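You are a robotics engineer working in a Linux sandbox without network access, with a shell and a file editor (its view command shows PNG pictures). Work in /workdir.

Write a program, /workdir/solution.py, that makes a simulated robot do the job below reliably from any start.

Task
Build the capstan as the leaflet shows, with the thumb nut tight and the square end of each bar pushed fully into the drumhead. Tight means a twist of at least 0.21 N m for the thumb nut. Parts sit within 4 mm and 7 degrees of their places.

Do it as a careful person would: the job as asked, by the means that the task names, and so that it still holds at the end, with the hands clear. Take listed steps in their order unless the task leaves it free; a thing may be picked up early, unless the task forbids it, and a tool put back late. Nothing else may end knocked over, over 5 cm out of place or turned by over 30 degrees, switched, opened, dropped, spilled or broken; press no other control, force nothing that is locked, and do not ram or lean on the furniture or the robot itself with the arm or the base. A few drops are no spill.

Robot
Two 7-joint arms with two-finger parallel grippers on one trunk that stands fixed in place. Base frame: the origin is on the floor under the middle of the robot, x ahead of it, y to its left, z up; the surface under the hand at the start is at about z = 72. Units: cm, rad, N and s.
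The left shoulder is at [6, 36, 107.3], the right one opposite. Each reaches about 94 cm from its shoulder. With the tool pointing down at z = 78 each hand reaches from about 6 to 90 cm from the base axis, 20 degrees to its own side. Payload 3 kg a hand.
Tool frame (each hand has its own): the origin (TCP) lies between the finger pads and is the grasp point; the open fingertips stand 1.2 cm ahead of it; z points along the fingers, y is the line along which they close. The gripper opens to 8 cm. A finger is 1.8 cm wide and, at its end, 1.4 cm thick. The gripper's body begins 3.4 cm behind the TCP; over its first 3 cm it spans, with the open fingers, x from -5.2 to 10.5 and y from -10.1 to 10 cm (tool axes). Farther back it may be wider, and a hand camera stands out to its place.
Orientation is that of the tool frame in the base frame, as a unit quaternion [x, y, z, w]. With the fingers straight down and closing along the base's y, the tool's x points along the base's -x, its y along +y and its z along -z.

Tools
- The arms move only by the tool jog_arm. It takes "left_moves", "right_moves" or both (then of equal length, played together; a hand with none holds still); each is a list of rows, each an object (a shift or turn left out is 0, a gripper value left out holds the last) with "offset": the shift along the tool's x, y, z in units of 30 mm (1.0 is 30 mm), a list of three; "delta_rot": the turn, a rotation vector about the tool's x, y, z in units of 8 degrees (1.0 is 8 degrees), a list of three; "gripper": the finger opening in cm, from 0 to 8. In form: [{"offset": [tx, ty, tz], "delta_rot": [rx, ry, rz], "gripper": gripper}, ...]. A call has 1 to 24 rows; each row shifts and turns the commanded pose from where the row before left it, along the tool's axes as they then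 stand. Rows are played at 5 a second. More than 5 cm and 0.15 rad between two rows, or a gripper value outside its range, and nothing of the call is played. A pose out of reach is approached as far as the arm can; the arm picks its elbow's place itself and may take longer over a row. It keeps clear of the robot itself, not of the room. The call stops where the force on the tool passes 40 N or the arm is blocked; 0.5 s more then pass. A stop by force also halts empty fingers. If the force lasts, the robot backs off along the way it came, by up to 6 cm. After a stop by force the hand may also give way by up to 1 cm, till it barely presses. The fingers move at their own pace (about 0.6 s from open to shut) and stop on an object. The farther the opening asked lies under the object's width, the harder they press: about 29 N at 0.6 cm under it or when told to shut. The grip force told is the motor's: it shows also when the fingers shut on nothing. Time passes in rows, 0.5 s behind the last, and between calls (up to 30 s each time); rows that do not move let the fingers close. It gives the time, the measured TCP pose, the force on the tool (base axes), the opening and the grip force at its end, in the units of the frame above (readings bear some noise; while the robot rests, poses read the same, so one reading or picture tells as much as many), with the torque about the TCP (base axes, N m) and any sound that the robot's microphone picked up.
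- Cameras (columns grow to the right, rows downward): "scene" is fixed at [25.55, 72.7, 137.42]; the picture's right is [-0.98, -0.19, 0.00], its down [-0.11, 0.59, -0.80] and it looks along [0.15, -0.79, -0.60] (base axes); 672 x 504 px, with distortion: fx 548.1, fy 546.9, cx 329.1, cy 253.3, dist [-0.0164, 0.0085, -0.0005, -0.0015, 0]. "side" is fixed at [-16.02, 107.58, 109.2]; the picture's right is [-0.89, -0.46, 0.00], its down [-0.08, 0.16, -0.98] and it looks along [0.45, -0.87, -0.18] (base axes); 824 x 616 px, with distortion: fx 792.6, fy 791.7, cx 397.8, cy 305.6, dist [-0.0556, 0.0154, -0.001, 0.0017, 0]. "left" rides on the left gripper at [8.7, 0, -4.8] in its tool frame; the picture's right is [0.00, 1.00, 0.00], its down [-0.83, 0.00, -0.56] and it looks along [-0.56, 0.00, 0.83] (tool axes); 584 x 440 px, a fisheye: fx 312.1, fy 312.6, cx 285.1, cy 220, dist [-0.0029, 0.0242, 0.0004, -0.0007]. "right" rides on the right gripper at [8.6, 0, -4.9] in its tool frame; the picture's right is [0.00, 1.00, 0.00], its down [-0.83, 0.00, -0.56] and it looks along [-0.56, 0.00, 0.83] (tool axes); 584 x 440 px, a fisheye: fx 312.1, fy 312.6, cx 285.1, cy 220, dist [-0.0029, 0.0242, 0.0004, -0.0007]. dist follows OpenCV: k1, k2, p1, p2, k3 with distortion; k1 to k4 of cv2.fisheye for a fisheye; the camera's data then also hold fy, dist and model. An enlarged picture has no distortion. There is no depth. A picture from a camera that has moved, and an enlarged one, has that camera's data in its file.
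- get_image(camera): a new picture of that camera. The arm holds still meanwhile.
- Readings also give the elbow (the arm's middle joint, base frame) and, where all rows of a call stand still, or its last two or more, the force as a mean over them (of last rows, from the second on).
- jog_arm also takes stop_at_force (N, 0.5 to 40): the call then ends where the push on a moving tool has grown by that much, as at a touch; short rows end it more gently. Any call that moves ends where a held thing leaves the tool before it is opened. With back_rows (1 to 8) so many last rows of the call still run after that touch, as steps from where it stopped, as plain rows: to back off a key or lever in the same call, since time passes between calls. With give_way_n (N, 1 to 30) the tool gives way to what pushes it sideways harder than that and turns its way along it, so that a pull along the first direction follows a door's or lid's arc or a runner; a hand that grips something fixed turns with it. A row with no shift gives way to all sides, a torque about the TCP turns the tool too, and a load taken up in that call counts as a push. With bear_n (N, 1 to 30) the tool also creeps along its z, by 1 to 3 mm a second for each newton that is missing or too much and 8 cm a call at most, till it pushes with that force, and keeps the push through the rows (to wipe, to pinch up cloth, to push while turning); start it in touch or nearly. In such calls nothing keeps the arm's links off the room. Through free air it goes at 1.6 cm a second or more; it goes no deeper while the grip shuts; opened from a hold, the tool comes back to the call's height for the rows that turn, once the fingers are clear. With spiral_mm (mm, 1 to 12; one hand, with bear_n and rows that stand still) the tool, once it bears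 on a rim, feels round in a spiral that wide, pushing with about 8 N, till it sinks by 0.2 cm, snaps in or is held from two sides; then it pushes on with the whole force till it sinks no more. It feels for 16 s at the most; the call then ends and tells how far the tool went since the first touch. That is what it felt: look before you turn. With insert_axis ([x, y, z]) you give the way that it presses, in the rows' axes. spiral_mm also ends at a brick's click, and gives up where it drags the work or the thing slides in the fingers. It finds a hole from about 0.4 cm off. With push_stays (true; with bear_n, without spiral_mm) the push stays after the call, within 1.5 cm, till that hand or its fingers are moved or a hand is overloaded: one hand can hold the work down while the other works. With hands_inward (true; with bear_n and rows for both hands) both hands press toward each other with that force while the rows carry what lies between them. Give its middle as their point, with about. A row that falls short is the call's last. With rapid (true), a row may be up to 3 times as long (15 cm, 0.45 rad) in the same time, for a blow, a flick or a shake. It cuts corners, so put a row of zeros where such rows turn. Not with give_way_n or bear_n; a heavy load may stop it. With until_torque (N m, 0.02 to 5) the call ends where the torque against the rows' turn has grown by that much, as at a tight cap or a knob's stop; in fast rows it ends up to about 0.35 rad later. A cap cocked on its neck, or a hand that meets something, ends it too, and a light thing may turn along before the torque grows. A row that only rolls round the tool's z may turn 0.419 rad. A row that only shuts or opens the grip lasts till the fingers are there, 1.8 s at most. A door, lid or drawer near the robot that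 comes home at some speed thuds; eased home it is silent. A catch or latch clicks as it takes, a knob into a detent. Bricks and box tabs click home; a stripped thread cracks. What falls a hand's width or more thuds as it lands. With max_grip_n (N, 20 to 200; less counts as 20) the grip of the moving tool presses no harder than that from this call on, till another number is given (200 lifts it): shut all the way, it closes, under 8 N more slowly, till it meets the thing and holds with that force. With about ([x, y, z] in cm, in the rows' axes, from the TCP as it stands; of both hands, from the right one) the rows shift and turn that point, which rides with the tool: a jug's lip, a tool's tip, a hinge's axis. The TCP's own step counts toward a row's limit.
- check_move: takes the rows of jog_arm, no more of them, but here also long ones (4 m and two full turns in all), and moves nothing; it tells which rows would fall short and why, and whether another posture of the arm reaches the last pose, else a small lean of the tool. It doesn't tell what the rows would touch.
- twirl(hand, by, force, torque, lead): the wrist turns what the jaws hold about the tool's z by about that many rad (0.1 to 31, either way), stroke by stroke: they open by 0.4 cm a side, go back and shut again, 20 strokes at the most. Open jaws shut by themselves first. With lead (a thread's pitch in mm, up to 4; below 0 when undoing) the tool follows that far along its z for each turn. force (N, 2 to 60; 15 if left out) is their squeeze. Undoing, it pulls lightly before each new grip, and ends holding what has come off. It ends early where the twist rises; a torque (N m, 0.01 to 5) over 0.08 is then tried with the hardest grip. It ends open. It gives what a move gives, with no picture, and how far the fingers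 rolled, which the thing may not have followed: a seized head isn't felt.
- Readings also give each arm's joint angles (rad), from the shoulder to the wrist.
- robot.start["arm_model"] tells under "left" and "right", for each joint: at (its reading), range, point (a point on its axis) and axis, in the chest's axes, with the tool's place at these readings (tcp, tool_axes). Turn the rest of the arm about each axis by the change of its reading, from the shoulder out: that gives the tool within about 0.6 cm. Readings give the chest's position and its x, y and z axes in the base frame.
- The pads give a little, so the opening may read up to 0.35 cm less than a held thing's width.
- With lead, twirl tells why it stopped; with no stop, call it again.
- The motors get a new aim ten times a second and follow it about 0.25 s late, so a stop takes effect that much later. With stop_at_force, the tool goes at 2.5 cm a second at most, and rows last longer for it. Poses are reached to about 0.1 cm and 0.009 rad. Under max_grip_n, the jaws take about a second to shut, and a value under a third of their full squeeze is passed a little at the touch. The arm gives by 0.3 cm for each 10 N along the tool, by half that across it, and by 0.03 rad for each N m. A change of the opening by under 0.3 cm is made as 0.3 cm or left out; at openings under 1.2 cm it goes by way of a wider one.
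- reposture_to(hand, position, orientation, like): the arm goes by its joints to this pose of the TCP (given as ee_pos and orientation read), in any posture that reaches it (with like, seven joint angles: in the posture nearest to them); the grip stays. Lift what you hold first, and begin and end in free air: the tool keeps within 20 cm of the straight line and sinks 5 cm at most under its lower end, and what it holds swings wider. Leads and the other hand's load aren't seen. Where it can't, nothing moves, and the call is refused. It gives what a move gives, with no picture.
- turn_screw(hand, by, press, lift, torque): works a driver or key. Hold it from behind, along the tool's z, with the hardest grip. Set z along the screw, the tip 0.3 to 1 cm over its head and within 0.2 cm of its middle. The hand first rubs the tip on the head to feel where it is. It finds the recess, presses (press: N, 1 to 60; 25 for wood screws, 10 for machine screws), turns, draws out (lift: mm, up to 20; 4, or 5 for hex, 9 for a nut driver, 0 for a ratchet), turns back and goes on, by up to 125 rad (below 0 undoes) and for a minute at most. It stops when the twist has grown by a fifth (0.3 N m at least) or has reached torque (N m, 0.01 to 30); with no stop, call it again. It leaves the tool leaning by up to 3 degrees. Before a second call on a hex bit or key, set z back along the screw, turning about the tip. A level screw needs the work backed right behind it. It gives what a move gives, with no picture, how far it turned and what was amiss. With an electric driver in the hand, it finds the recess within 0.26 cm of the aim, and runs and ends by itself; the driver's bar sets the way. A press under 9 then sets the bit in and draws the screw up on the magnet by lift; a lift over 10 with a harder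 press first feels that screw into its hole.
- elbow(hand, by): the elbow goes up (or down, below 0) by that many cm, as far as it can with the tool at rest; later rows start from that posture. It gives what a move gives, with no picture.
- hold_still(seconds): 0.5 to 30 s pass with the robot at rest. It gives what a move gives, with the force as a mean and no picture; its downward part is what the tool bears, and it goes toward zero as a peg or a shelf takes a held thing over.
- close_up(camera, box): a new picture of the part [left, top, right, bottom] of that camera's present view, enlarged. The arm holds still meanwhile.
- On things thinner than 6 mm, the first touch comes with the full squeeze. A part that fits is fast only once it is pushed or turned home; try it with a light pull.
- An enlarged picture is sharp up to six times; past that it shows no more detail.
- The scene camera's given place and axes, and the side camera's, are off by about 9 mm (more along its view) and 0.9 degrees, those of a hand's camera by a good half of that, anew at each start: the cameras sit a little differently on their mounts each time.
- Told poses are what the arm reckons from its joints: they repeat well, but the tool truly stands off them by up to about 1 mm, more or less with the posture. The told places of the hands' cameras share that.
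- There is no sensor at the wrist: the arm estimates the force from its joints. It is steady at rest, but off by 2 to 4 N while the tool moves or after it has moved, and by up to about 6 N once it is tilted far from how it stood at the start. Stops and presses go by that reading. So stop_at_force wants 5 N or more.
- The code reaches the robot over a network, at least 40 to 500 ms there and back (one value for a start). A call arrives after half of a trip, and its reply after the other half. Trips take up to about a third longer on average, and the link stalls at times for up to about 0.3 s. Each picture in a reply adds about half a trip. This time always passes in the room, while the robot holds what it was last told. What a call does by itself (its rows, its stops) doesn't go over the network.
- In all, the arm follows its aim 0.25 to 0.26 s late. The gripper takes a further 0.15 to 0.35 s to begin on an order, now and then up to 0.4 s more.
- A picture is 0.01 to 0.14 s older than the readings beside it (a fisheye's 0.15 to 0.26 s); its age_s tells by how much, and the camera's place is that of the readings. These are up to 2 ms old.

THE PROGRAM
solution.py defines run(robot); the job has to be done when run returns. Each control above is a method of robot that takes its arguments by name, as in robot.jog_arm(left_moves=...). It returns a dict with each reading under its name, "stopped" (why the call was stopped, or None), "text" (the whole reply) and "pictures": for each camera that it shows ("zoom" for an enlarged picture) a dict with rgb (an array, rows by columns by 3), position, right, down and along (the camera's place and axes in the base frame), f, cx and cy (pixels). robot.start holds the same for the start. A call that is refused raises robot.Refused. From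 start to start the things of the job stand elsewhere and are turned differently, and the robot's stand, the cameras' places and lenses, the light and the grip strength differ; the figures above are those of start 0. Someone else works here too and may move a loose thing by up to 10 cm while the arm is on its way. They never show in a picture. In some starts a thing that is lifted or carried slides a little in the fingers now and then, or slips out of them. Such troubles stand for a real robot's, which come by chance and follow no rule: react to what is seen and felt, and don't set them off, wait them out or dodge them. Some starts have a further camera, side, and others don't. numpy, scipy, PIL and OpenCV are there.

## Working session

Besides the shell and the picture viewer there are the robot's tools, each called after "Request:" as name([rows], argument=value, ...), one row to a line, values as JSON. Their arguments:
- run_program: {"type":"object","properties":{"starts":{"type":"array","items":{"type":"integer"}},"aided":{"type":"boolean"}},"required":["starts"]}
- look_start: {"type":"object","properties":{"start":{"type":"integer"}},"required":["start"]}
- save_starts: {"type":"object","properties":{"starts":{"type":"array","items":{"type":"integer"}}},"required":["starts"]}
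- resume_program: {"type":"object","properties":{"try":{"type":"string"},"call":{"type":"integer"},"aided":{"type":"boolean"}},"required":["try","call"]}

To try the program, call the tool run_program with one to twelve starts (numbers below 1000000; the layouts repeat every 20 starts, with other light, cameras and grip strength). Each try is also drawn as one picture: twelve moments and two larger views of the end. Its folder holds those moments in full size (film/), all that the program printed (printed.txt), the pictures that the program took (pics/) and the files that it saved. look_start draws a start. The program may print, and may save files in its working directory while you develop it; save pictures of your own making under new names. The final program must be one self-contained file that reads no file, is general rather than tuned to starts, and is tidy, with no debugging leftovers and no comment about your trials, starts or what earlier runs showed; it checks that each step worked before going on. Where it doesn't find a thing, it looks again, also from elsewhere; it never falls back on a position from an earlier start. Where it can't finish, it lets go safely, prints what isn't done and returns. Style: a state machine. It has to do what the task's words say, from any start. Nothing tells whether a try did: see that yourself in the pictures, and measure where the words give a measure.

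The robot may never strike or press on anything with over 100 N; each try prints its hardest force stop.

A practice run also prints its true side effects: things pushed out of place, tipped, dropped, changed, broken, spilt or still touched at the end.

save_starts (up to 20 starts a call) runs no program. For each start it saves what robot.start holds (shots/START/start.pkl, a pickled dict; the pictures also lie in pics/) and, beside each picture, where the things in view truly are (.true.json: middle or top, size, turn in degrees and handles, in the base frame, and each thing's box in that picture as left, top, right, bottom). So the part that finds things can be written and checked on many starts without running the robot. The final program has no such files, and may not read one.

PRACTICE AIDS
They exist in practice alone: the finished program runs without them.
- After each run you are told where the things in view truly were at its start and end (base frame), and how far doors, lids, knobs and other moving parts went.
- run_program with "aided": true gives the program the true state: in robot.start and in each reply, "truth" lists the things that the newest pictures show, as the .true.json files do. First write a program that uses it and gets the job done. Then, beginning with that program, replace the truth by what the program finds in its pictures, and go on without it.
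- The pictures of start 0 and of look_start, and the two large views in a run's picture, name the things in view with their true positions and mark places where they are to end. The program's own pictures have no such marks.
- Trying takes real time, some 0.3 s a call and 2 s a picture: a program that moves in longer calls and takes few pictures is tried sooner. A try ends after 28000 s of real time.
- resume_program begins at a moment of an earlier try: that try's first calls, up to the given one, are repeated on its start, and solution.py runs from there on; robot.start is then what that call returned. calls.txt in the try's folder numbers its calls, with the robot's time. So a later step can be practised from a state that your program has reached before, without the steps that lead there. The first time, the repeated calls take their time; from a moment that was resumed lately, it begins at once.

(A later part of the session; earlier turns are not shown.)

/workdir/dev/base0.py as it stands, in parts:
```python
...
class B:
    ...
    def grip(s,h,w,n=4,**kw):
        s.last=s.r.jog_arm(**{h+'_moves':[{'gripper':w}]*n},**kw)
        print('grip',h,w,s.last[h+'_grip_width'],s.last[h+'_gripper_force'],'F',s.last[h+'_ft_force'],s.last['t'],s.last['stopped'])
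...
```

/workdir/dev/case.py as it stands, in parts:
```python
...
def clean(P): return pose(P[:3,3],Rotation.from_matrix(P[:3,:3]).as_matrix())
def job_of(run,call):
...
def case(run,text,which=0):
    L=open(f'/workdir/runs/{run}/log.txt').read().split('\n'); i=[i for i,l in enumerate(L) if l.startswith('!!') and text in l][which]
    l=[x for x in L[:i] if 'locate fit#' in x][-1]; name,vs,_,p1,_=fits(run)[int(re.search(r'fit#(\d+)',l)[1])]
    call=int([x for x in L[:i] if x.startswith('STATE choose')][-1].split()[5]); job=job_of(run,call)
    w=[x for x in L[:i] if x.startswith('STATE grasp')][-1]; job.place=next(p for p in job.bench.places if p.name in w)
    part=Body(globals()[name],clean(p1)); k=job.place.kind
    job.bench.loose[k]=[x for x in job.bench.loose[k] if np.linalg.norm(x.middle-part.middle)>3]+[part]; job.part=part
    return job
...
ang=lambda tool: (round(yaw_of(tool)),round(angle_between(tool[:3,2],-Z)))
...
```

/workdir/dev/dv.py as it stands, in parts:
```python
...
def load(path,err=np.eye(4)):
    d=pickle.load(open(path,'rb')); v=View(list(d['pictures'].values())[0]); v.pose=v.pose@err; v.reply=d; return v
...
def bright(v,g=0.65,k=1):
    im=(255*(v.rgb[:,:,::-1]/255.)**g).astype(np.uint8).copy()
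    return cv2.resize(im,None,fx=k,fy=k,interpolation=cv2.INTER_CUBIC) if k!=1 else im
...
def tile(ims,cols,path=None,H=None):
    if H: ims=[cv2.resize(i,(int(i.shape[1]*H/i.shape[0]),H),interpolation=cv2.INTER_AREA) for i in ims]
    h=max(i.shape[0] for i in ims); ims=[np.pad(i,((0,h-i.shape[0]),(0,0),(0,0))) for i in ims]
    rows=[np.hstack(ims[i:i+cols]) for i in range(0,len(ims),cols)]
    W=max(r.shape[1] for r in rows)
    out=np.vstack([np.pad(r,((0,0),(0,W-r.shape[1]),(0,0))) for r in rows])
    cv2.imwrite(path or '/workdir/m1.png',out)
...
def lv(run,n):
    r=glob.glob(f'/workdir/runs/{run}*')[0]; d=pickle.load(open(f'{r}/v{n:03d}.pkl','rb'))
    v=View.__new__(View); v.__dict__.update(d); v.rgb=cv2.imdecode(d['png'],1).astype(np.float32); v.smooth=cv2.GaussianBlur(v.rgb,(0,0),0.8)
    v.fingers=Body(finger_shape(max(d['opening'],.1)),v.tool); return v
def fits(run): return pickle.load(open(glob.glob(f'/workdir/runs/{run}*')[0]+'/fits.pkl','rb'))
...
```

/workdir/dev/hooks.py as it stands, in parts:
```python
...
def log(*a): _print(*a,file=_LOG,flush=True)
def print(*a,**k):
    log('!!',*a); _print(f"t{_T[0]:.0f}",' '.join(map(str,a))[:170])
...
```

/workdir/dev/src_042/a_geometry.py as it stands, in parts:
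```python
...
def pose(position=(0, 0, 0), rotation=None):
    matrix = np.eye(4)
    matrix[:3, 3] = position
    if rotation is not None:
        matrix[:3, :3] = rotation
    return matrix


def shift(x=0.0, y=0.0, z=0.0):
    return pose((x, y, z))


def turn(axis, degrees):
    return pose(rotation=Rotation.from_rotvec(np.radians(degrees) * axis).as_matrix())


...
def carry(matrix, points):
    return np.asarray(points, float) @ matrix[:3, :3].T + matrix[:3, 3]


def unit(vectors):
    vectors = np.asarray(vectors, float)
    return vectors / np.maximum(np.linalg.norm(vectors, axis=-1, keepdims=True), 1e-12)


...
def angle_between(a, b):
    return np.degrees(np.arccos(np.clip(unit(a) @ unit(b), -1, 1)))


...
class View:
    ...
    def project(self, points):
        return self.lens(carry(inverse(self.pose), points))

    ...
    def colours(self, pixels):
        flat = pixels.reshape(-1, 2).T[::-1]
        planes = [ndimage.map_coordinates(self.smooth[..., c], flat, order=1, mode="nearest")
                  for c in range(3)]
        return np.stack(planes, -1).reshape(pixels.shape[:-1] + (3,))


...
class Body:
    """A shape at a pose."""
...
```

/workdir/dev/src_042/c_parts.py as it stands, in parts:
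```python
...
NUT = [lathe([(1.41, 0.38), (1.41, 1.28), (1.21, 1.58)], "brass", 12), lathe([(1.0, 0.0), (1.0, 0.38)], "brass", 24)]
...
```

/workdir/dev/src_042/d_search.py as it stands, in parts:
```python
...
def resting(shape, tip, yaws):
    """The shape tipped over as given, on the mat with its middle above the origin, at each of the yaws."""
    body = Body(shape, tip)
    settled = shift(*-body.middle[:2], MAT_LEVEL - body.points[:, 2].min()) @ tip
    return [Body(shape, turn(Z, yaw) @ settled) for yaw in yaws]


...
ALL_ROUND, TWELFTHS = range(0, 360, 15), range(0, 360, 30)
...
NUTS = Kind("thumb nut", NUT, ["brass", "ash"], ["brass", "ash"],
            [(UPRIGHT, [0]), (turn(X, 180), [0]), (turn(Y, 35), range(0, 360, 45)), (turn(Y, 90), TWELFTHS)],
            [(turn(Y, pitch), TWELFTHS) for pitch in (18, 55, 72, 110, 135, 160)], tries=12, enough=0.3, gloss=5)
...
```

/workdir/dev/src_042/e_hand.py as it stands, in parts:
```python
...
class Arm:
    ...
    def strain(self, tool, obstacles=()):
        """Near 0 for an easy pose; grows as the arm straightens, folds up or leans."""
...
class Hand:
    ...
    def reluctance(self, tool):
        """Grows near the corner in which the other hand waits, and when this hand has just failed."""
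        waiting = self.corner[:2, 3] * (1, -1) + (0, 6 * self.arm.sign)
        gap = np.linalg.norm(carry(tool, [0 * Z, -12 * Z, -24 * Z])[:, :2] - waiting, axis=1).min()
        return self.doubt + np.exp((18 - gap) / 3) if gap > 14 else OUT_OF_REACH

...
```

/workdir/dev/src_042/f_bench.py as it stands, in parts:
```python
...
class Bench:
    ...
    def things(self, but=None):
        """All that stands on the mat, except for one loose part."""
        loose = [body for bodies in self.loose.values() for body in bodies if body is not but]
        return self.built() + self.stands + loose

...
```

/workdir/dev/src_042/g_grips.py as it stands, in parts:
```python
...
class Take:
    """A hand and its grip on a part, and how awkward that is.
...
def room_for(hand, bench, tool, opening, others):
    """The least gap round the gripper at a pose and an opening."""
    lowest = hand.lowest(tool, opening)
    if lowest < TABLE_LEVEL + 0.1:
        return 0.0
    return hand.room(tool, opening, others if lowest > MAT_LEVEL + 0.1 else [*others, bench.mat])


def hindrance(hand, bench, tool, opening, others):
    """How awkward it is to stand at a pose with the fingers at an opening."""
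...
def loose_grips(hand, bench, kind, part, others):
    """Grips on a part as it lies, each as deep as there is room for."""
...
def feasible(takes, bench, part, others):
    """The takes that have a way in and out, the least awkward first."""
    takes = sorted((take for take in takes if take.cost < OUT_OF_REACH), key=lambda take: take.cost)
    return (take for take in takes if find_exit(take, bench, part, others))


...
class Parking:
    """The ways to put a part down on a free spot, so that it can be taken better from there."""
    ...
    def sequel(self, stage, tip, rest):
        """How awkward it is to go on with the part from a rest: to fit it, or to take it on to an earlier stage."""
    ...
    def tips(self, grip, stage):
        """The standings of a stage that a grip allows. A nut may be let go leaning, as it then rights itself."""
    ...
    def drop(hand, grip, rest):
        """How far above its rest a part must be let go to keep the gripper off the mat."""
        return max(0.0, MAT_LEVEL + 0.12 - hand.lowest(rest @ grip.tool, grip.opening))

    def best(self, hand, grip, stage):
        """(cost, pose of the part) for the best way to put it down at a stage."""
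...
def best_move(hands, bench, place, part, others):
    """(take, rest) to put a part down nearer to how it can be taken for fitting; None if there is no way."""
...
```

```bash
cd /workdir && cat src/e_hand.py src/a_geometry.py
```

```text
# ----------------------------------------------------------------------------
# The arms and hands
# ----------------------------------------------------------------------------

DOWN = np.diag([-1.0, 1.0, -1.0, 1.0])
OUT_OF_REACH = 1000.0
FREE_LEVEL = MAT_LEVEL + 15.0

# Lengths of a row (cm): among the things on the bench, and above them.
CAREFUL, BRISK = 1.0, 4.5


class Trouble(Exception):
    """A step did not go as planned."""


def stance(position, yaw, tilt=0.0):
    """A tool pose with the fingers down; its camera stands out opposite to yaw and rises with tilt."""
    return pose(position) @ turn(Z, yaw) @ turn(Y, tilt) @ DOWN


def yaw_of(tool):
    return heading(tool[:3, 1]) - 90


class Arm:
    """The joints of one arm: what it can reach, and in which posture."""

    def __init__(self, start, side):
        model = start["arm_model"][side]
        self.sign = 1 if side == "left" else -1
        self.zero, self.points, self.axes = (np.array(model[key], float) for key in ("at", "point", "axis"))
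        self.limits = np.array(model["range"]).T + [[0.1], [-0.1]]
        self.home = pose(model["tcp"], np.array(model["tool_axes"]).T)
        self.chest = pose(start["chest position"], np.array(start["chest axes"]).T)
        self.shoulder = carry(self.chest, self.points[0])

    def chain(self, joints):
        """The tool's pose, and a point on each joint's axis with that axis."""
        link, points, axes = self.chest, [], []
        for point, axis, angle in zip(self.points, self.axes, joints - self.zero):
            points.append(carry(link, point))
            axes.append(link[:3, :3] @ axis)
            rotation = cv2.Rodrigues(axis * angle)[0]
            link = link @ pose(point - rotation @ point, rotation)
        return link @ self.home, np.array(points), np.array(axes)

    def bearing(self, point):
        return heading(point - self.shoulder)

    def stretch(self, tool):
        """The least distance from shoulder to wrist for a tool pose; the straight arm has 71.9."""
        x, y, z = carry(inverse(tool), self.shoulder)
        return np.hypot(np.hypot(x, y) - 8.8, z + 20.7)

    def posture(self, tool, near=None):
        """Joint angles for a tool pose, with the elbow upright or else leaning inward; None if there are none."""
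        if not 21.8 < self.stretch(tool) < 71.0:
            return None

        def misses(joints, weight):
            there = self.chain(joints)[0]
            turned = cv2.Rodrigues(there[:3, :3] @ tool[:3, :3].T)[0].ravel()
            return np.r_[(there - tool)[:3, 3], 30 * turned, weight * joints[2]]

        def slopes(joints, weight):
            there, points, axes = self.chain(joints)
            return np.vstack([np.cross(axes, there[:3, 3] - points).T, 30 * axes.T, weight * np.eye(7)[2]])

        bearing = self.bearing(tool[:3, 3])
        roll = wrap(self.sign * (yaw_of(tool) - bearing) + 23) - 23
        joints = np.clip(np.radians([-self.sign * bearing, 15, 0, 115, 0, 45, roll]) if near is None else near, *self.limits)
        for weight in (1.0, 0.2):
            result = least_squares(misses, joints, slopes, self.limits, ftol=1e-4, max_nfev=40, args=(weight,))
            joints = result.x
            if np.linalg.norm(result.fun[:6]) < 0.1:
                return joints
        return None

    def strain(self, tool, obstacles=()):
        """Near 0 for an easy pose; grows as the arm straightens, folds up or leans."""
        joints = self.posture(tool)
        if joints is None:
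            return OUT_OF_REACH
        _, points, _ = self.chain(joints)
        wrist = points[5]
        by_a_base = wrist[2] < self.shoulder[2] and np.hypot(*(np.abs(wrist) - np.abs(self.shoulder))[:2]) < 24
        if by_a_base or wrist[0] < 14 or wrist[2] < MAT_LEVEL + 11 or clearance(Body(WRIST, pose(wrist)), obstacles) < 1:
            return OUT_OF_REACH
        across = unit(np.cross(points[1] - points[3], wrist - points[3]))
        stretch = self.stretch(tool)
        return np.exp((stretch - 68.0) / 2) + np.exp((22.0 - stretch) / 2) + 2 * across[2] ** 2


class Hand:
    """One arm with its gripper, its camera and the part that it holds."""

    def __init__(self, robot, readings, side):
        self.robot, self.readings, self.side = robot, readings, side
        self.arm = Arm(robot.start, side)
        self.aim = self.pose
        self.lens = View(robot.start["pictures"][side])
        self.mount = inverse(self.pose) @ self.lens.pose
        self.corner = stance((34, 36 * self.arm.sign, 106), 0)
        self.white = self.load = self.grip = None
        self.doubt = 0.0

    def reading(self, name):
        return np.array(self.readings[f"{self.side}_{name}"], float)

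    @property
    def pose(self):
        return pose(self.reading("ee_pos"), Rotation.from_quat(self.reading("orientation")).as_matrix())

    @property
    def opening(self):
        return float(self.reading("grip_width"))

    @property
    def fingers(self):
        return Body(finger_shape(round(max(self.opening, 0.1), 1)), self.pose)

    @property
    def held(self):
        """The part in the fingers, in the base frame; load has it in the tool frame."""
        return Body(self.load.shape, self.pose @ self.load.pose)

    def reluctance(self, tool):
        """Grows near the corner in which the other hand waits, and when this hand has just failed."""
        waiting = self.corner[:2, 3] * (1, -1) + (0, 6 * self.arm.sign)
        gap = np.linalg.norm(carry(tool, [0 * Z, -12 * Z, -24 * Z])[:, :2] - waiting, axis=1).min()
        return self.doubt + np.exp((18 - gap) / 3) if gap > 14 else OUT_OF_REACH

    def room(self, tool, opening, obstacles):
        """The least gap that the gripper and its camera would leave at a pose."""
        return min(clearance(Body(finger_shape(round(opening, 1)) + PALM, tool), obstacles),
                   clearance(Body([CAMERA], tool @ self.mount), obstacles))

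    def lowest(self, tool, opening=None):
        """The height of the lowest point of the gripper at a pose: with its load, or else empty at an opening."""
        fingers = self.fingers.shape if opening is None else finger_shape(round(opening, 1))
        points = [carry(self.mount, CAMERA.points), *(solid.points for solid in fingers + PALM)]
        if self.load and opening is None:
            points.append(self.load.points)
        return carry(tool, np.concatenate(points))[:, 2].min()

    def call(self, control, **arguments):
        """Use a control that moves this hand; tells why it stopped early, if it did."""
        try:
            reply = getattr(self.robot, control)(**arguments)
        except self.robot.Refused as refusal:
            return f"refused: {refusal}"
        self.readings.update(reply)
        self.aim = self.pose
        if self.load and self.opening < self.grip.width - 0.35:
            self.load = None
            raise Trouble(f"the part has slipped out of the {self.side} hand")
        return reply["stopped"]

    def path(self, goals, step):
        """Poses from the present aim through the goals, no further apart than one row may be."""
        poses = [self.aim]
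        for goal in goals:
            start = poses[-1]
            way = untwist(inverse(start) @ goal)
            count = np.ceil(max(np.linalg.norm(way[:3]) / step, np.linalg.norm(way[3:]) / min(0.14, step / 10), 1e-3))
            poses += [start @ twist(way * share) for share in np.arange(1, count + 1) / count]
        return poses

    def play(self, poses, opening=None, **options):
        """Lead the tool through the poses; tells why it stopped early, if it did."""
        steps = [untwist(inverse(a) @ b) for a, b in zip(poses, poses[1:])]
        rows = [{"offset": (s[:3] / 3).tolist(), "delta_rot": (np.degrees(s[3:]) / 8).tolist()} for s in steps]
        if opening is not None:
            rows[0]["gripper"] = float(min(opening, 8.0))
        stopped = None
        for first in range(0, len(rows), 24):
            stopped = stopped or self.call("jog_arm", **{f"{self.side}_moves": rows[first:first + 24]}, **options)
        miss = untwist(inverse(poses[-1]) @ self.pose)
        if not stopped and "bear_n" not in options and np.linalg.norm(miss[:3]) < 0.6:
            self.aim = poses[-1] @ twist(0.25 * miss)
        return stopped

    def arrive(self, goal, stopped):
        if stopped:
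            raise Trouble(f"the {self.side} hand was stopped: {stopped}")
        if np.linalg.norm((self.pose - goal)[:3, 3]) > 1.0 or turn_between(self.pose, goal) > 4:
            raise Trouble(f"the {self.side} hand falls short of its goal")

    def go(self, *goals, step=CAREFUL, opening=None):
        """Move in straight lines, by step in each row."""
        poses = self.path(goals, step)
        self.arrive(goals[-1], self.play(poses + poses[-1:], opening))

    def swing(self, goal, floor, splits=4, near=None):
        """Move by the joints into a chosen posture, in stages wherever the hand would sag under floor."""
        start, end = self.reading("joint angles"), self.arm.posture(goal, near)
        if end is None:
            raise Trouble(f"the {self.side} hand cannot reach its goal")
        passed = [self.arm.chain(joints)[0] for joints in np.linspace(start, end, 11)]
        if not splits or min(map(self.lowest, passed)) > floor:
            stopped = self.call("reposture_to", hand=self.side, position=goal[:3, 3].tolist(),
                                orientation=Rotation.from_matrix(goal[:3, :3]).as_quat().tolist(), like=end.tolist())
            if not str(stopped).startswith("refused"):
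                return self.arrive(goal, stopped)
            if not splits or turn_between(self.aim, goal) < 45:
                return self.go(goal, step=BRISK / 2)
        halfway = stance((self.aim + goal)[:3, 3] / 2, yaw_of(passed[5]))
        self.swing(self.over(halfway, floor + 2), floor, splits - 1, (start + end) / 2)
        self.swing(goal, floor, splits - 1, end)

    def over(self, tool, level):
        """The pose raised till all that hangs from the arm is above level, and kept well within reach."""
        raised = shift(z=max(0.0, level - self.lowest(tool))) @ tool
        outward = unit((raised[:3, 3] - self.arm.shoulder) * (1, 1, 0))
        stretch = self.arm.stretch(raised)
        return pose(outward * (np.clip(stretch, 23.5, 69.5) - stretch)) @ raised

    def travel(self, goal, opening=None):
        """Rise above all that stands on the bench, go across and come down to the goal."""
        start, end = self.over(self.aim, FREE_LEVEL), self.over(goal, FREE_LEVEL)
        if turn_between(start, end) < 20 and np.linalg.norm((end - start)[:3, 3]) < 12:
            self.go(start, end, step=BRISK, opening=opening)
        else:
            if not np.allclose(start, self.aim, atol=0.2) or abs((opening or self.opening) - self.opening) > 0.4:
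                self.go(start, step=BRISK, opening=opening)
            self.swing(end, FREE_LEVEL - 1.3)
        if not np.allclose(end, goal, atol=0.2):
            self.go(goal)

    def feel(self, goal, force, step=0.5):
        """Move until the goal is reached or the push has grown by force; true at a touch."""
        return bool(self.play(self.path([goal], step), stop_at_force=force))

    def set_fingers(self, opening):
        self.play([self.aim] * 3, opening)

    def park(self):
        if np.linalg.norm((self.pose - self.corner)[:3, 3]) > 2:
            self.travel(self.corner)

    def camera_stance(self, point, yaw, tilt, distance):
        """The tool pose from which the camera has the point in its middle at that distance."""
        tool = stance((0, 0, 0), yaw, tilt)
        return pose(point - carry(tool @ self.mount, distance * Z)) @ tool

    def look(self, points=None):
        """A picture from the hand's camera, enlarged to just show the points if there are any."""
        if points is None:
            picture = self.robot.get_image(camera=self.side)["pictures"][self.side]
        else:
            pixels = self.lens.lens(carry(inverse(self.pose @ self.mount), points))
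            size = np.array([self.lens.width, self.lens.height]) - 1
            low, high = np.clip(pixels.min(0), 0, size), np.clip(pixels.max(0), 0, size)
            half = np.clip(np.max(high - low) / 2 + 8, 40, size / 2)
            middle = np.clip((low + high) / 2, half, size - half)
            window = [int(value) for value in (*(middle - half), *(middle + half))]
            picture = self.robot.close_up(camera=self.side, box=window)["pictures"]["zoom"]
        view = View(picture)
        view.tool, view.fingers = self.pose, self.fingers
        view.pose = view.tool @ self.mount
        if self.white is None:
            self.white = mat_hue(view)
        view.white = self.white
        return view
from copy import copy
from enum import Enum, auto
from functools import cached_property, lru_cache
from itertools import product

import cv2
import numpy as np
from scipy import ndimage
from scipy.optimize import least_squares, linear_sum_assignment
from scipy.spatial import ConvexHull, cKDTree
from scipy.spatial.transform import Rotation

# ----------------------------------------------------------------------------
# Poses (4 x 4 matrices, cm) and cameras
# ----------------------------------------------------------------------------

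X, Y, Z = np.eye(3)


def pose(position=(0, 0, 0), rotation=None):
    matrix = np.eye(4)
    matrix[:3, 3] = position
    if rotation is not None:
        matrix[:3, :3] = rotation
    return matrix


def shift(x=0.0, y=0.0, z=0.0):
    return pose((x, y, z))


def turn(axis, degrees):
    return pose(rotation=Rotation.from_rotvec(np.radians(degrees) * axis).as_matrix())


def twist(step):
    """The pose given by a shift (cm) and a rotation vector (rad)."""
    return pose(step[:3], Rotation.from_rotvec(step[3:]).as_matrix())


def untwist(matrix):
    return np.r_[matrix[:3, 3], Rotation.from_matrix(matrix[:3, :3]).as_rotvec()]


def inverse(matrix):
    return np.linalg.inv(matrix)


def carry(matrix, points):
    return np.asarray(points, float) @ matrix[:3, :3].T + matrix[:3, 3]


def unit(vectors):
    vectors = np.asarray(vectors, float)
    return vectors / np.maximum(np.linalg.norm(vectors, axis=-1, keepdims=True), 1e-12)


def wrap(degrees, period=360.0):
    return (degrees + period / 2) % period - period / 2


def heading(vector):
    return np.degrees(np.arctan2(vector[1], vector[0]))


def angle_between(a, b):
    return np.degrees(np.arccos(np.clip(unit(a) @ unit(b), -1, 1)))


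def turn_between(a, b):
    return np.degrees(np.linalg.norm(untwist(inverse(a) @ b)[3:]))


def frame(position, z_axis, x_hint):
    """A pose with the given z axis and its x axis as near to x_hint as may be."""
    z_axis = unit(z_axis)
    y_axis = unit(np.cross(z_axis, x_hint))
    return pose(position, np.column_stack([np.cross(y_axis, z_axis), y_axis, z_axis]))


class View:
    """A picture with its lens and the place of its camera."""

    def __init__(self, picture):
        self.rgb = np.asarray(picture["rgb"], np.float32)
        self.height, self.width = self.rgb.shape[:2]
        axes = np.column_stack([picture["right"], picture["down"], picture["along"]])
        self.pose = pose(picture["position"], Rotation.from_matrix(axes).as_matrix())
        self.focal = np.array([picture["f"], picture.get("fy", picture["f"])], float)
        self.centre = np.array([picture["cx"], picture["cy"]], float)
        self.fisheye = picture.get("model") == "fisheye"
        self.dist = np.array(picture.get("dist", np.zeros(5)), float)
        self.smooth = cv2.GaussianBlur(self.rgb, (0, 0), 0.8)

    @property
    def eye(self):
        return self.pose[:3, 3]

    def lens(self, q):
        """Pixels of points given in the camera's own frame."""
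        k = self.dist
        if self.fisheye:
            r = np.maximum(np.hypot(q[..., 0], q[..., 1]), 1e-9)
            a = np.arctan2(r, q[..., 2])
            bent = a * (1 + k[0] * a**2 + k[1] * a**4 + k[2] * a**6 + k[3] * a**8)
            return q[..., :2] * (bent / r)[..., None] * self.focal + self.centre
        flat = q[..., :2] / np.maximum(q[..., 2:], 1e-3)
        if k.any():
            x, y = flat[..., 0], flat[..., 1]
            r2 = np.minimum(x * x + y * y, 2.0)
            gain = 1 + k[0] * r2 + k[1] * r2**2 + k[4] * r2**3
            flat = np.stack([x * gain + 2 * k[2] * x * y + k[3] * (r2 + 2 * x * x),
                             y * gain + 2 * k[3] * x * y + k[2] * (r2 + 2 * y * y)], -1)
        return flat * self.focal + self.centre

    def project(self, points):
        return self.lens(carry(inverse(self.pose), points))

    def rays(self, pixels):
        """Unit directions in the base frame through the given pixels."""
        pixels = np.asarray(pixels, float)
        flat = (pixels - self.centre) / self.focal
        for _ in range(8 if self.dist.any() else 1):
            if self.fisheye:
                a = np.linalg.norm(flat, axis=-1, keepdims=True)
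                q = np.concatenate([flat * np.sinc(a / np.pi), np.cos(a)], -1)
            else:
                q = np.concatenate([flat, np.ones_like(flat[..., :1])], -1)
            flat = flat + (pixels - self.lens(q)) / self.focal
        return unit(q) @ self.pose[:3, :3].T

    def on_level(self, pixels, z):
        """Where the rays through the pixels meet the level plane at height z."""
        rays = self.rays(pixels)
        return self.eye + rays * ((z - self.eye[2]) / np.minimum(rays[..., 2:], -1e-3))

    def shows(self, pixels, margin=2):
        return ((pixels[..., 0] >= margin) & (pixels[..., 0] < self.width - margin)
                & (pixels[..., 1] >= margin) & (pixels[..., 1] < self.height - margin))

    def colours(self, pixels):
        flat = pixels.reshape(-1, 2).T[::-1]
        planes = [ndimage.map_coordinates(self.smooth[..., c], flat, order=1, mode="nearest")
                  for c in range(3)]
        return np.stack(planes, -1).reshape(pixels.shape[:-1] + (3,))


# ----------------------------------------------------------------------------
# Shapes: unions of convex solids
# ----------------------------------------------------------------------------

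class Solid:
    """A convex solid of one material."""

    def __init__(self, points, material):
        self.points = np.asarray(points, float)
        self.material = material
        hull = ConvexHull(self.points)
        self.planes, face = np.unique(np.round(hull.equations, 5) + 0.0, axis=0, return_inverse=True)
        face = face.ravel()
        edges = [(*np.delete(corners, k), face[i], face[j])
                 for i, (corners, neighbours) in enumerate(zip(hull.simplices, hull.neighbors))
                 for k, j in enumerate(neighbours) if j > i and face[i] != face[j]]
        self.edges = np.array(edges)
        self.middle = self.points.mean(0)
        self.radius = np.linalg.norm(self.points - self.middle, axis=1).max()

    @cached_property
    def wire(self):
        """Points along the edges, about half a centimetre apart."""
        ends = self.points[self.edges[:, :2]]
        points = np.concatenate([np.linspace(a, b, int(2 * np.linalg.norm(b - a)) + 2) for a, b in ends])
        return points[np.unique(np.round(points / 0.3), axis=0, return_index=True)[1]]

    def distance(self, points):
        """Roughly how far the nearest of the points is outside the solid; below 0 inside."""
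        return np.min(np.max(points @ self.planes[:, :3].T + self.planes[:, 3], axis=1))

    def hit(self, eye, rays):
        """Distance along each ray to the solid (inf where it misses) and the face that it meets."""
        distance, face = np.full(len(rays), np.inf), np.zeros(len(rays), int)
        offset = self.middle - eye
        near = offset @ offset - (rays @ offset) ** 2 < self.radius**2
        if near.any():
            slope = rays[near] @ self.planes[:, :3].T
            gap = self.planes[:, :3] @ eye + self.planes[:, 3]
            reach = -gap / np.where(np.abs(slope) < 1e-9, 1e-9, slope)
            entries = np.where(slope <= -1e-9, reach, -np.inf)
            enter, leave = entries.max(1), np.where(slope > -1e-9, reach, np.inf).min(1)
            distance[near], face[near] = np.where((enter < leave) & (enter > 0), enter, np.inf), entries.argmax(1)
        return distance, face

    def outline(self, eye, up, spacing):
        """Points, spacing (rad) apart, and tangents of the outline seen from eye and of the top's creases."""
        front = (self.planes[:, :3] @ eye + self.planes[:, 3] > 0)[self.edges[:, 2:]]
        rise = (self.planes[:, :3] @ up)[self.edges[:, 2:]]
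        rim = self.edges[(front.sum(1) == 1) | (front.all(1) & (np.ptp(rise, axis=1) > 0.42))]
        start = self.points[rim[:, 0]]
        span = self.points[rim[:, 1]] - start
        seen = np.linalg.norm(unit(start + span - eye) - unit(start - eye), axis=1)
        ends = np.cumsum(seen)
        marks = np.arange(spacing / 2, ends[-1], spacing) if len(rim) else np.zeros(0)
        which = np.searchsorted(ends, marks)
        share = 1 - (ends[which] - marks) / seen[which]
        near, far = (np.linalg.norm(end[which] - eye, axis=1) for end in (start, start + span))
        share = share * near / (share * near + (1 - share) * far)
        return start[which] + span[which] * share[:, None], unit(span[which])


def box(xs, ys, zs, material):
    return Solid([(x, y, z) for x in xs for y in ys for z in zs], material)


def lathe(profile, material, sides=48, phase=0.0, place=np.eye(4)):
    """A convex solid round the z axis from (radius, height) pairs."""
    angles = np.radians(phase + np.arange(sides) * 360 / sides)
    points = [(r * np.cos(a), r * np.sin(a), z) for r, z in profile for a in angles]
    return Solid(carry(place, points), material)


def slab(profile, thickness, material):
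    """A convex plate in the x-z plane from its (x, z) corners."""
    return Solid([(x, y, z) for x, z in profile for y in (-thickness / 2, thickness / 2)], material)


class Body:
    """A shape at a pose."""

    def __init__(self, shape, place):
        self.shape, self.pose = shape, place

    @property
    def position(self):
        return self.pose[:3, 3]

    @property
    def points(self):
        return carry(self.pose, np.concatenate([solid.points for solid in self.shape]))

    @property
    def middle(self):
        points = np.concatenate([solid.points for solid in self.shape])
        return carry(self.pose, (points.min(0) + points.max(0)) / 2)


def cast(bodies, eye, rays):
    """For the first surface on each ray: distance, material, index of its body and how far it faces up."""
    distance, rise = np.full(len(rays), np.inf), np.ones(len(rays))
    material, owner = np.full(len(rays), "mat", object), np.full(len(rays), -1)
    for index, body in enumerate(bodies):
        own_eye, own_rays = carry(inverse(body.pose), eye), rays @ body.pose[:3, :3]
        for solid in body.shape:
            reach, face = solid.hit(own_eye, own_rays)
            nearer = reach < distance
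            distance[nearer], material[nearer], owner[nearer] = reach[nearer], solid.material, index
            rise[nearer] = solid.planes[face[nearer], :3] @ body.pose[2, :3]
    return distance, material, owner, rise


def clearance(body, others, enough=1.0):
    """The least gap between the body and the others, if it is under enough."""
    least = enough
    for other in others:
        there = inverse(other.pose) @ body.pose
        for own in body.shape:
            middle = carry(there, own.middle)
            for solid in other.shape:
                if solid.distance(middle[None]) < own.radius + least:
                    least = min(least, solid.distance(carry(there, own.wire)),
                                own.distance(carry(inverse(there), solid.wire)))
    return least
```

```bash
cd /workdir && cat > dev/t51.py <<'E'
exec(open('/workdir/dev/case.py').read())
job=job_of('042_start62',282); b=job.bench
job.place=next(p for p in b.places if p.kind is NUTS)
name,vs,_,p1,_=fits('042_start62')[89]
part=Body(NUT,clean(p1)); b.loose[NUTS]=[part]; o=b.things(but=part)
print(part.pose)
g=loose_grips(job.hands[0],b,NUTS,part,o); print(len(g))
pk=Parking(job.hands,b,job.place,part,[*o,part]); print(pk.spots)
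seen=set()
for x in g:
    t=part.pose@x.tool
    key=(round(angle_between(t[:3,2],-Z)),round(t[2,3],1),round(t[2,0],1))
    if key in seen: continue
    seen.add(key)
    print(x.width,x.tool[:3,3].round(2),ang(t),round(t[2,0],2),[len(pk.tips(x,s)) for s in range(4)])
    for s in (1,):
        for tip in pk.stages[s]:
            tool=tip@x.tool; tilt=angle_between(tool[:3,2],-Z); lean=np.clip(tilt-45,0,15)
            tp=turn(unit(np.cross(tool[:3,2],-Z)),lean)@tip
            if tilt<75: print('     ',round(tilt),round(lean),round(pk.drop(job.hands[0],x,resting(NUT,tp,[0])[0].pose),2))
t=time.time(); m=best_move(job.hands,b,job.place,part,o); print(time.time()-t,m[0].cost,m[1])
E
python3 dev/t51.py
```

```text
('032_start41', 'cannot be', 0) [68.079 -2.682 73.298] grips 1
    0.69 [ 9.4 -0.   1.1] (-5, 48) [1000.0, 1000.0]
('032_start41', 'cannot be', 1) [60.247 -7.883 73.298] grips 0
('032_start43', 'whelp cannot', 0) [46.293  4.286 73.825] grips 0
('032_start43', 'drumhead cannot', 0) [59.922 -4.497 74.748] grips 36
    6.9 [3.3 0.  0.7] (-181, 21) [1000.0, 1000.0]
    6.9 [3.3 0.  0.7] (-1, 21) [np.float64(2.1), np.float64(0.1)]
    6.9 [3.4 0.  0.9] (-181, 33) [1000.0, 1000.0]
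    6.9 [3.4 0.  0.9] (-1, 33) [np.float64(1000.3), np.float64(1.1)]
    6.9 [3.5 0.  1. ] (-181, 46) [1000.0, 1000.0]
    6.9 [3.5 0.  1. ] (-1, 46) [1000.0, 1000.0]
    6.9 [1.7 2.9 0.7] (-241, 25) [np.float64(4.2), np.float64(0.0)]
    6.9 [1.7 2.9 0.7] (-61, 25) [np.float64(4.2), np.float64(0.0)]
    6.9 [1.7 3.  0.9] (-241, 38) [1000.0, 1000.0]
    6.9 [1.7 3.  0.9] (-61, 38) [np.float64(1000.1), np.float64(0.1)]
    6.9 [1.7 3.  1. ] (-241, 51) [1000.0, 1000.0]
    6.9 [1.7 3.  1. ] (-61, 51) [1000.0, 1000.0]
    6.9 [-1.7  2.9  0.7] (60, 25) [np.float64(0.7), np.float64(0.7)]
    6.9 [-1.7  2.9  0.7] (-120, 25) [np.float64(0.2), np.float64(0.0)]
    6.9 [-1.7  3.   0.9] (60, 38) [1000.0, 1000.0]
    6.9 [-1.7  3.   0.9] (-120, 38) [np.float64(0.7), np.float64(0.7)]
    6.9 [-1.7  3.   1. ] (60, 51) [1000.0, 1000.0]
    6.9 [-1.7  3.   1. ] (-120, 51) [1000.0, 1000.0]
    6.9 [-3.3  0.   0.7] (-1, 21) [1000.0, 1000.0]
    6.9 [-3.3  0.   0.7] (-181, 21) [1000.0, 1000.0]
    6.9 [-3.4  0.   0.9] (-1, 33) [1000.0, 1000.0]
    6.9 [-3.4  0.   0.9] (-181, 33) [1000.0, 1000.0]
    6.9 [-3.5  0.   1. ] (-1, 46) [1000.0, 1000.0]
    6.9 [-3.5  0.   1. ] (-181, 46) [1000.0, 1000.0]
    6.9 [-1.7 -2.9  0.7] (-61, 15) [1000.0, 1000.0]
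    6.9 [-1.7 -2.9  0.7] (-241, 15) [1000.0, 1000.0]
    6.9 [-1.7 -3.   0.9] (-61, 28) [1000.0, 1000.0]
    6.9 [-1.7 -3.   0.9] (-241, 28) [1000.0, 1000.0]
    6.9 [-1.7 -3.   1. ] (-61, 41) [1000.0, 1000.0]
    6.9 [-1.7 -3.   1. ] (-241, 41) [1000.0, 1000.0]
    6.9 [ 1.7 -2.9  0.7] (-120, 15) [1000.0, 1000.0]
    6.9 [ 1.7 -2.9  0.7] (60, 15) [1000.0, 1000.0]
    6.9 [ 1.7 -3.   0.9] (-120, 28) [1000.0, 1000.0]
    6.9 [ 1.7 -3.   0.9] (60, 28) [1000.0, 1000.0]
    6.9 [ 1.7 -3.   1. ] (-120, 41) [1000.0, 1000.0]
    6.9 [ 1.7 -3.   1. ] (60, 41) [1000.0, 1000.0]
('032_start44', 'cannot be', 0) [ 39.769 -12.483  74.551] grips 36
    6.9 [3.3 0.  0.7] (-181, 20) [np.float64(1.2), np.float64(0.6)]
    6.9 [3.3 0.  0.7] (-1, 20) [np.float64(1.2), np.float64(0.6)]
    6.9 [3.4 0.  0.9] (-181, 33) [1000.0, 1000.0]
    6.9 [3.4 0.  0.9] (-1, 33) [1000.0, 1000.0]
    6.9 [3.5 0.  1. ] (-181, 46) [1000.0, 1000.0]
    6.9 [3.5 0.  1. ] (-1, 46) [1000.0, 1000.0]
    6.9 [1.7 2.9 0.7] (-241, 20) [np.float64(1000.7), np.float64(0.0)]
    6.9 [1.7 2.9 0.7] (-61, 20) [np.float64(1000.0), np.float64(0.0)]
    6.9 [1.7 3.  0.9] (-241, 33) [1000.0, 1000.0]
    6.9 [1.7 3.  0.9] (-61, 33) [np.float64(1000.6), np.float64(0.0)]
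    6.9 [1.7 3.  1. ] (-241, 46) [1000.0, 1000.0]
    6.9 [1.7 3.  1. ] (-61, 46) [np.float64(2000.4), np.float64(0.4)]
    6.9 [-1.7  2.9  0.7] (59, 20) [np.float64(1001.0), np.float64(0.1)]
    6.9 [-1.7  2.9  0.7] (-121, 20) [np.float64(1000.0), np.float64(0.1)]
    6.9 [-1.7  3.   0.9] (59, 33) [1000.0, 1000.0]
    6.9 [-1.7  3.   0.9] (-121, 33) [np.float64(1000.0), np.float64(1000.0)]
    6.9 [-1.7  3.   1. ] (59, 46) [1000.0, 1000.0]
    6.9 [-1.7  3.   1. ] (-121, 46) [np.float64(1000.5), np.float64(0.5)]
    6.9 [-3.3  0.   0.7] (-1, 20) [np.float64(1.1), np.float64(0.0)]
    6.9 [-3.3  0.   0.7] (-181, 20) [np.float64(1.1), np.float64(0.0)]
    6.9 [-3.4  0.   0.9] (-1, 33) [1000.0, np.float64(1000.0)]
    6.9 [-3.4  0.   0.9] (-181, 33) [np.float64(1.1), np.float64(0.1)]
    6.9 [-3.5  0.   1. ] (-1, 46) [1000.0, 1000.0]
    6.9 [-3.5  0.   1. ] (-181, 46) [np.float64(1.1), np.float64(0.1)]
    6.9 [-1.7 -2.9  0.7] (-61, 20) [np.float64(1.1), np.float64(0.9)]
    6.9 [-1.7 -2.9  0.7] (-241, 20) [np.float64(1.1), np.float64(0.7)]
    6.9 [-1.7 -3.   0.9] (-61, 33) [1000.0, 1000.0]
    6.9 [-1.7 -3.   0.9] (-241, 33) [np.float64(1001.1), np.float64(0.8)]
    6.9 [-1.7 -3.   1. ] (-61, 46) [1000.0, 1000.0]
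    6.9 [-1.7 -3.   1. ] (-241, 46) [np.float64(1001.2), np.float64(0.9)]
    6.9 [ 1.7 -2.9  0.7] (-121, 20) [1000.0, 1000.0]
    6.9 [ 1.7 -2.9  0.7] (59, 20) [np.float64(0.3), np.float64(0.0)]
    6.9 [ 1.7 -3.   0.9] (-121, 33) [1000.0, 1000.0]
    6.9 [ 1.7 -3.   0.9] (59, 33) [1000.0, 1000.0]
    6.9 [ 1.7 -3.   1. ] (-121, 46) [1000.0, 1000.0]
    6.9 [ 1.7 -3.   1. ] (59, 46) [1000.0, 1000.0]
('032_start46', 'cannot be', 0) [58.595 15.014 73.803] grips 18
    5.8 [-0.1 -0.   2.9] (-268, 6) [np.float64(0.7), np.float64(0.9)]
    5.8 [-0.1 -0.   2.9] (-268, 12) [np.float64(0.7), np.float64(0.8)]
    5.8 [-0.1 -0.   2.9] (-88, 6) [np.float64(0.7), np.float64(1.5)]
    5.8 [-0.1 -0.   2.9] (-88, 21) [np.float64(0.5), np.float64(0.6)]
    0.8 [0.4 0.  5. ] (-178, 0) [np.float64(0.0), np.float64(0.2)]
    0.8 [0.4 0.  5. ] (-178, 10) [np.float64(0.9), np.float64(1.4)]
    0.8 [0.1 0.  5. ] (-178, 20) [np.float64(0.3), np.float64(2.3)]
    0.8 [0.1 0.  5. ] (-178, 20) [np.float64(0.4), np.float64(0.8)]
    0.8 [0.4 0.  5. ] (2, 0) [np.float64(0.0), np.float64(0.2)]
    0.8 [0.4 0.  5. ] (2, 10) [np.float64(0.9), np.float64(1.1)]
    0.8 [0.1 0.  5. ] (2, 20) [np.float64(0.3), np.float64(2.3)]
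    0.8 [0.4 0.  2.8] (-178, 0) [np.float64(0.1), np.float64(0.4)]
    0.8 [0.3 0.  3. ] (-178, 10) [np.float64(0.8), np.float64(1.8)]
    0.8 [0.4 0.  2.8] (-178, 20) [np.float64(0.5), np.float64(0.7)]
    0.8 [0.4 0.  2.8] (2, 0) [np.float64(0.1), np.float64(0.4)]
    0.8 [0.1 0.  2.8] (2, 10) [np.float64(0.9), np.float64(0.9)]
    0.8 [0.4 0.  0.7] (-178, 20) [np.float64(0.8), np.float64(1.0)]
    0.8 [0.4 0.  0.7] (-178, 35) [np.float64(0.7), np.float64(1.2)]
[[ 0.999  0.052 -0.003 47.232]
 [ 0.052 -0.999 -0.001 -0.202]
 [-0.003  0.001 -1.    74.484]
 [ 0.     0.     0.     1.   ]]
126
[array([47.193, 13.893]), array([ 47.193, -14.107]), array([47.193, 23.893])]
2.72 [0.   0.   0.08] (-87, 0) -0.0 [0, 0, 1, 1]
2.72 [0.   0.   0.08] (-87, 10) -0.17 [0, 0, 1, 1]
2.72 [0.   0.   0.08] (-87, 20) -0.34 [0, 1, 1, 1]
      73 15 2.56
      71 15 0.96
      70 15 0.21
      71 15 0.96
      73 15 2.56
2.72 [0.   0.   0.08] (-87, 20) 0.34 [0, 0, 1, 1]
      73 15 4.91
      71 15 5.27
      70 15 5.12
      71 15 5.48
      73 15 5.3
2.72 [0.   0.   0.08] (-87, 35) 0.57 [0, 0, 1, 1]
      73 15 5.2
      66 15 3.41
      60 15 2.82
      56 11 3.56
      55 10 3.59
      56 11 3.76
      60 15 3.18
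      66 15 3.41
      73 15 5.2
2.72 [0.   0.   0.08] (-87, 48) 0.74 [0, 0, 1, 1]
      68 15 4.61
      58 13 2.84
      50 5 2.6
      44 0 3.52
      42 0 3.25
      44 0 3.76
      50 5 3.0
      58 13 2.84
      68 15 4.61
2.72 [-0.4   0.    0.23] (-177, 0) -0.0 [0, 0, 1, 1]
2.72 [-0.   -0.   -0.12] (-222, 20) -0.34 [0, 2, 1, 1]
      73 15 2.54
      71 15 0.88
      70 15 0.22
      71 15 0.88
      73 15 2.54
2.72 [-0.   -0.   -0.12] (-42, 35) 0.57 [0, 0, 1, 1]
      73 15 5.17
      66 15 3.37
      60 15 2.81
      56 11 3.48
      55 10 3.6
      56 11 3.69
      60 15 3.17
      66 15 3.37
      73 15 5.17
13.830318450927734 0.5683913391091323 [[-0.866  0.5    0.    47.193]
 [ 0.5    0.866  0.    13.893]
 [ 0.     0.    -1.    74.48 ]
 [ 0.     0.     0.     1.   ]]
```

```bash
cd /workdir && python3 - <<'E'
s=open('dev/case.py').read(); i=s.index("CASES=("); open('dev/case.py','w').write(s[:i])
E
cat > dev/t51.py <<'E'
exec(open('/workdir/dev/case.py').read())
job=job_of('042_start62',282); b=job.bench
job.place=next(p for p in b.places if p.kind is NUTS)
name,vs,_,p1,_=fits('042_start62')[89]
part=Body(NUT,clean(p1)); b.loose[NUTS]=[part]; o=b.things(but=part)
g=loose_grips(job.hands[0],b,NUTS,part,o); print(len(g))
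pk=Parking(job.hands,b,job.place,part,[*o,part]); print(pk.spots,b.bounds)
gs=[x for x in g if pk.tips(x,1)]
takes=[Take(x.cost+hindrance(h,b,part.pose@x.tool,x.opening,o),h,x) for x in gs for h in job.hands]
print(sorted(round(t.cost,1) for t in takes))
for t in list(feasible(takes,b,part,o))[:3]:
    c,r=pk.best(t.hand,t.grip,1); print(t.cost,c,r is not None and ang(r@t.grip.tool))
    for tip in pk.tips(t.grip,1)[:1]:
        for body in resting(NUT,tip,TWELFTHS):
            rest=shift(*pk.spots[0])@body.pose; d=pk.drop(t.hand,t.grip,rest); tool=shift(z=d)@rest@t.grip.tool
            print('   ',ang(tool),round(d,2),round(room_for(t.hand,b,tool,t.grip.opening,pk.others),2),round(t.hand.arm.strain(tool,pk.others),1),round(t.hand.reluctance(tool),1),pk.sequel(1,tip,rest))
print({k:len(v) for k,v in pk.known.items() if isinstance(v,list)}.values())
E
python3 dev/t51.py
```

```text
126
[array([47.193, 13.893]), array([ 47.193, -14.107]), array([47.193, 23.893])] (array([ 44.2, -33.1]), array([77.25, 32.95]))
[np.float64(0.9), np.float64(0.9), np.float64(0.9), np.float64(0.9), np.float64(0.9), np.float64(0.9), np.float64(0.9), np.float64(0.9), np.float64(0.9), np.float64(0.9), np.float64(0.9), np.float64(0.9), np.float64(0.9), np.float64(0.9), np.float64(0.9), np.float64(0.9), np.float64(0.9), np.float64(0.9), np.float64(1.0), np.float64(1.0), np.float64(1.0), np.float64(1.0), np.float64(1.1), np.float64(1.1), np.float64(1.1), np.float64(1.1), np.float64(1.1), np.float64(1.2), np.float64(1.2), np.float64(1.3), np.float64(1.3), np.float64(1.4), np.float64(1.4), np.float64(1.7), np.float64(1.9), np.float64(1.9), np.float64(2.4), np.float64(2.8)]
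0.9016727127291094 11.229669037696176 (-90, 55)
    (-180, 55) 0.18 1.0 0.0 1.7 10.0
    (-150, 55) 0.18 1.0 1000.0 0.4 10.0
    (-120, 55) 0.18 1.0 1000.0 0.4 10.0
    (-90, 55) 0.18 1.0 0.0 0.3 10.0
    (-60, 55) 0.18 -0.67 0.0 0.3 10.0
    (-30, 55) 0.18 -1.85 1000.0 0.3 10.0
    (0, 55) 0.18 0.74 1000.0 0.3 10.0
    (30, 55) 0.18 1.0 1000.0 0.4 10.0
    (60, 55) 0.18 1.0 1000.0 0.6 10.0
    (90, 55) 0.18 0.87 1000.0 1000.0 10.0
    (-240, 55) 0.18 1.0 0.7 1000.0 10.0
    (-210, 55) 0.18 1.0 0.0 1000.0 10.0
0.9024582319433389 11.32837746402932 (-90, 55)
    (-180, 55) 0.23 1.0 0.0 1.7 10.0
    (-150, 55) 0.23 1.0 1000.0 0.4 10.0
    (-120, 55) 0.23 1.0 1000.0 0.4 10.0
    (-90, 55) 0.23 1.0 0.0 0.3 10.0
    (-60, 55) 0.23 -0.68 0.0 0.3 10.0
    (-30, 55) 0.23 -1.86 1000.0 0.3 10.0
    (0, 55) 0.23 0.74 1000.0 0.3 10.0
    (30, 55) 0.23 1.0 1000.0 0.4 10.0
    (60, 55) 0.23 1.0 1000.0 0.6 10.0
    (90, 55) 0.23 0.87 1000.0 1000.0 10.0
    (-240, 55) 0.23 1.0 0.7 1000.0 10.0
    (-210, 55) 0.23 1.0 0.0 1000.0 10.0
0.9033769517219423 11.091338588305852 (60, 55)
    (-180, 55) 0.28 1.0 1000.0 0.0 10.0
    (-150, 55) 0.28 1.0 0.0 0.0 10.0
    (-120, 55) 0.28 1.0 0.0 0.1 10.0
    (-90, 55) 0.28 1.0 0.0 0.1 10.0
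    (-60, 55) 0.28 -0.71 0.0 0.0 10.0
    (-30, 55) 0.28 -1.92 0.0 0.0 10.0
    (0, 55) 0.28 0.72 0.0 0.0 10.0
    (30, 55) 0.28 1.0 0.0 0.0 10.0
    (60, 55) 0.28 1.0 0.0 0.0 10.0
    (90, 55) 0.28 0.88 0.0 0.0 10.0
    (-240, 55) 0.28 1.0 0.0 0.0 10.0
    (-210, 55) 0.28 1.0 1000.0 0.0 10.0
dict_values([0, 0, 0])
```

```bash
cd /workdir && cat > dev/t52.py <<'E'
exec(open('/workdir/dev/dv.py').read())
ims=[]
for p in sorted(glob.glob('shots/5/pics/*.true.json'))[:1]:
    for t in json.load(open(p))['things']:
        if 'nut' in t['name']: print(t)
import re
def nutviews(run):
    L=open(f'runs/{run}/log.txt').read()
    return [(int(a),int(b)) for a,b in re.findall(r'locate fit#\d+ NUT \[(\d+), (\d+)\]',L)]
for run in ('042_start65','042_start69','036_start49'):
    vs=nutviews(run); print(run,vs)
    for n in vs[0]:
        ims.append(bright(lv(run,n),0.7))
for n in (81,82): ims.append(bright(lv('042_start62',n),0.7))
ims=[i[i.shape[0]//5:-i.shape[0]//5,i.shape[1]//5:-i.shape[1]//5] for i in ims]
tile(ims,4,H=380)
v=lv('042_start62',88); print(v.rgb.shape)
name,vs,_,p1,_=fits('042_start62')[91]
for n in (88,89,96):
    v=lv('042_start62',n); P=fits('042_start62')[89 if n<90 else 93][3].copy()
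    if n==96: P[:2,3]=(47.14,-14.12)
    P[2,3]=74.69
    for r in (0,0.2,0.35,0.5,0.7,0.9): print(n,r,v.colours(v.project(carry(P,[(r*np.cos(a),r*np.sin(a),0) for a in np.arange(8)*np.pi/4]))).mean(0).round())
E
python3 dev/t52.py
```

```text
{'name': 'thumb nut', 'centre': [38.3, 21.8, 73.2], 'size': [2.8, 2.8, 1.8], 'yaw': -85.0, 'tilt': 37, 'foot_top_z': [71.4, 75.0], 'box': [128, -13, 162, 17]}
042_start65 [(74, 75), (78, 79)]
042_start69 [(74, 75), (78, 79)]
036_start49 [(101, 102), (105, 106), (139, 140)]
(584, 584, 3)
88 0 [79. 33.  0.]
88 0.2 [67. 27.  1.]
88 0.35 [54. 22.  1.]
88 0.5 [172. 126.  53.]
88 0.7 [171. 126.  53.]
88 0.9 [167. 122.  51.]
89 0 [51. 19.  0.]
89 0.2 [46. 18.  1.]
89 0.35 [39. 14.  1.]
89 0.5 [151. 108.  46.]
89 0.7 [152. 108.  44.]
89 0.9 [149. 107.  45.]
96 0 [68. 28.  0.]
96 0.2 [64. 25.  1.]
96 0.35 [54. 21.  2.]
96 0.5 [162. 116.  48.]
96 0.7 [162. 116.  47.]
96 0.9 [148. 104.  41.]
```

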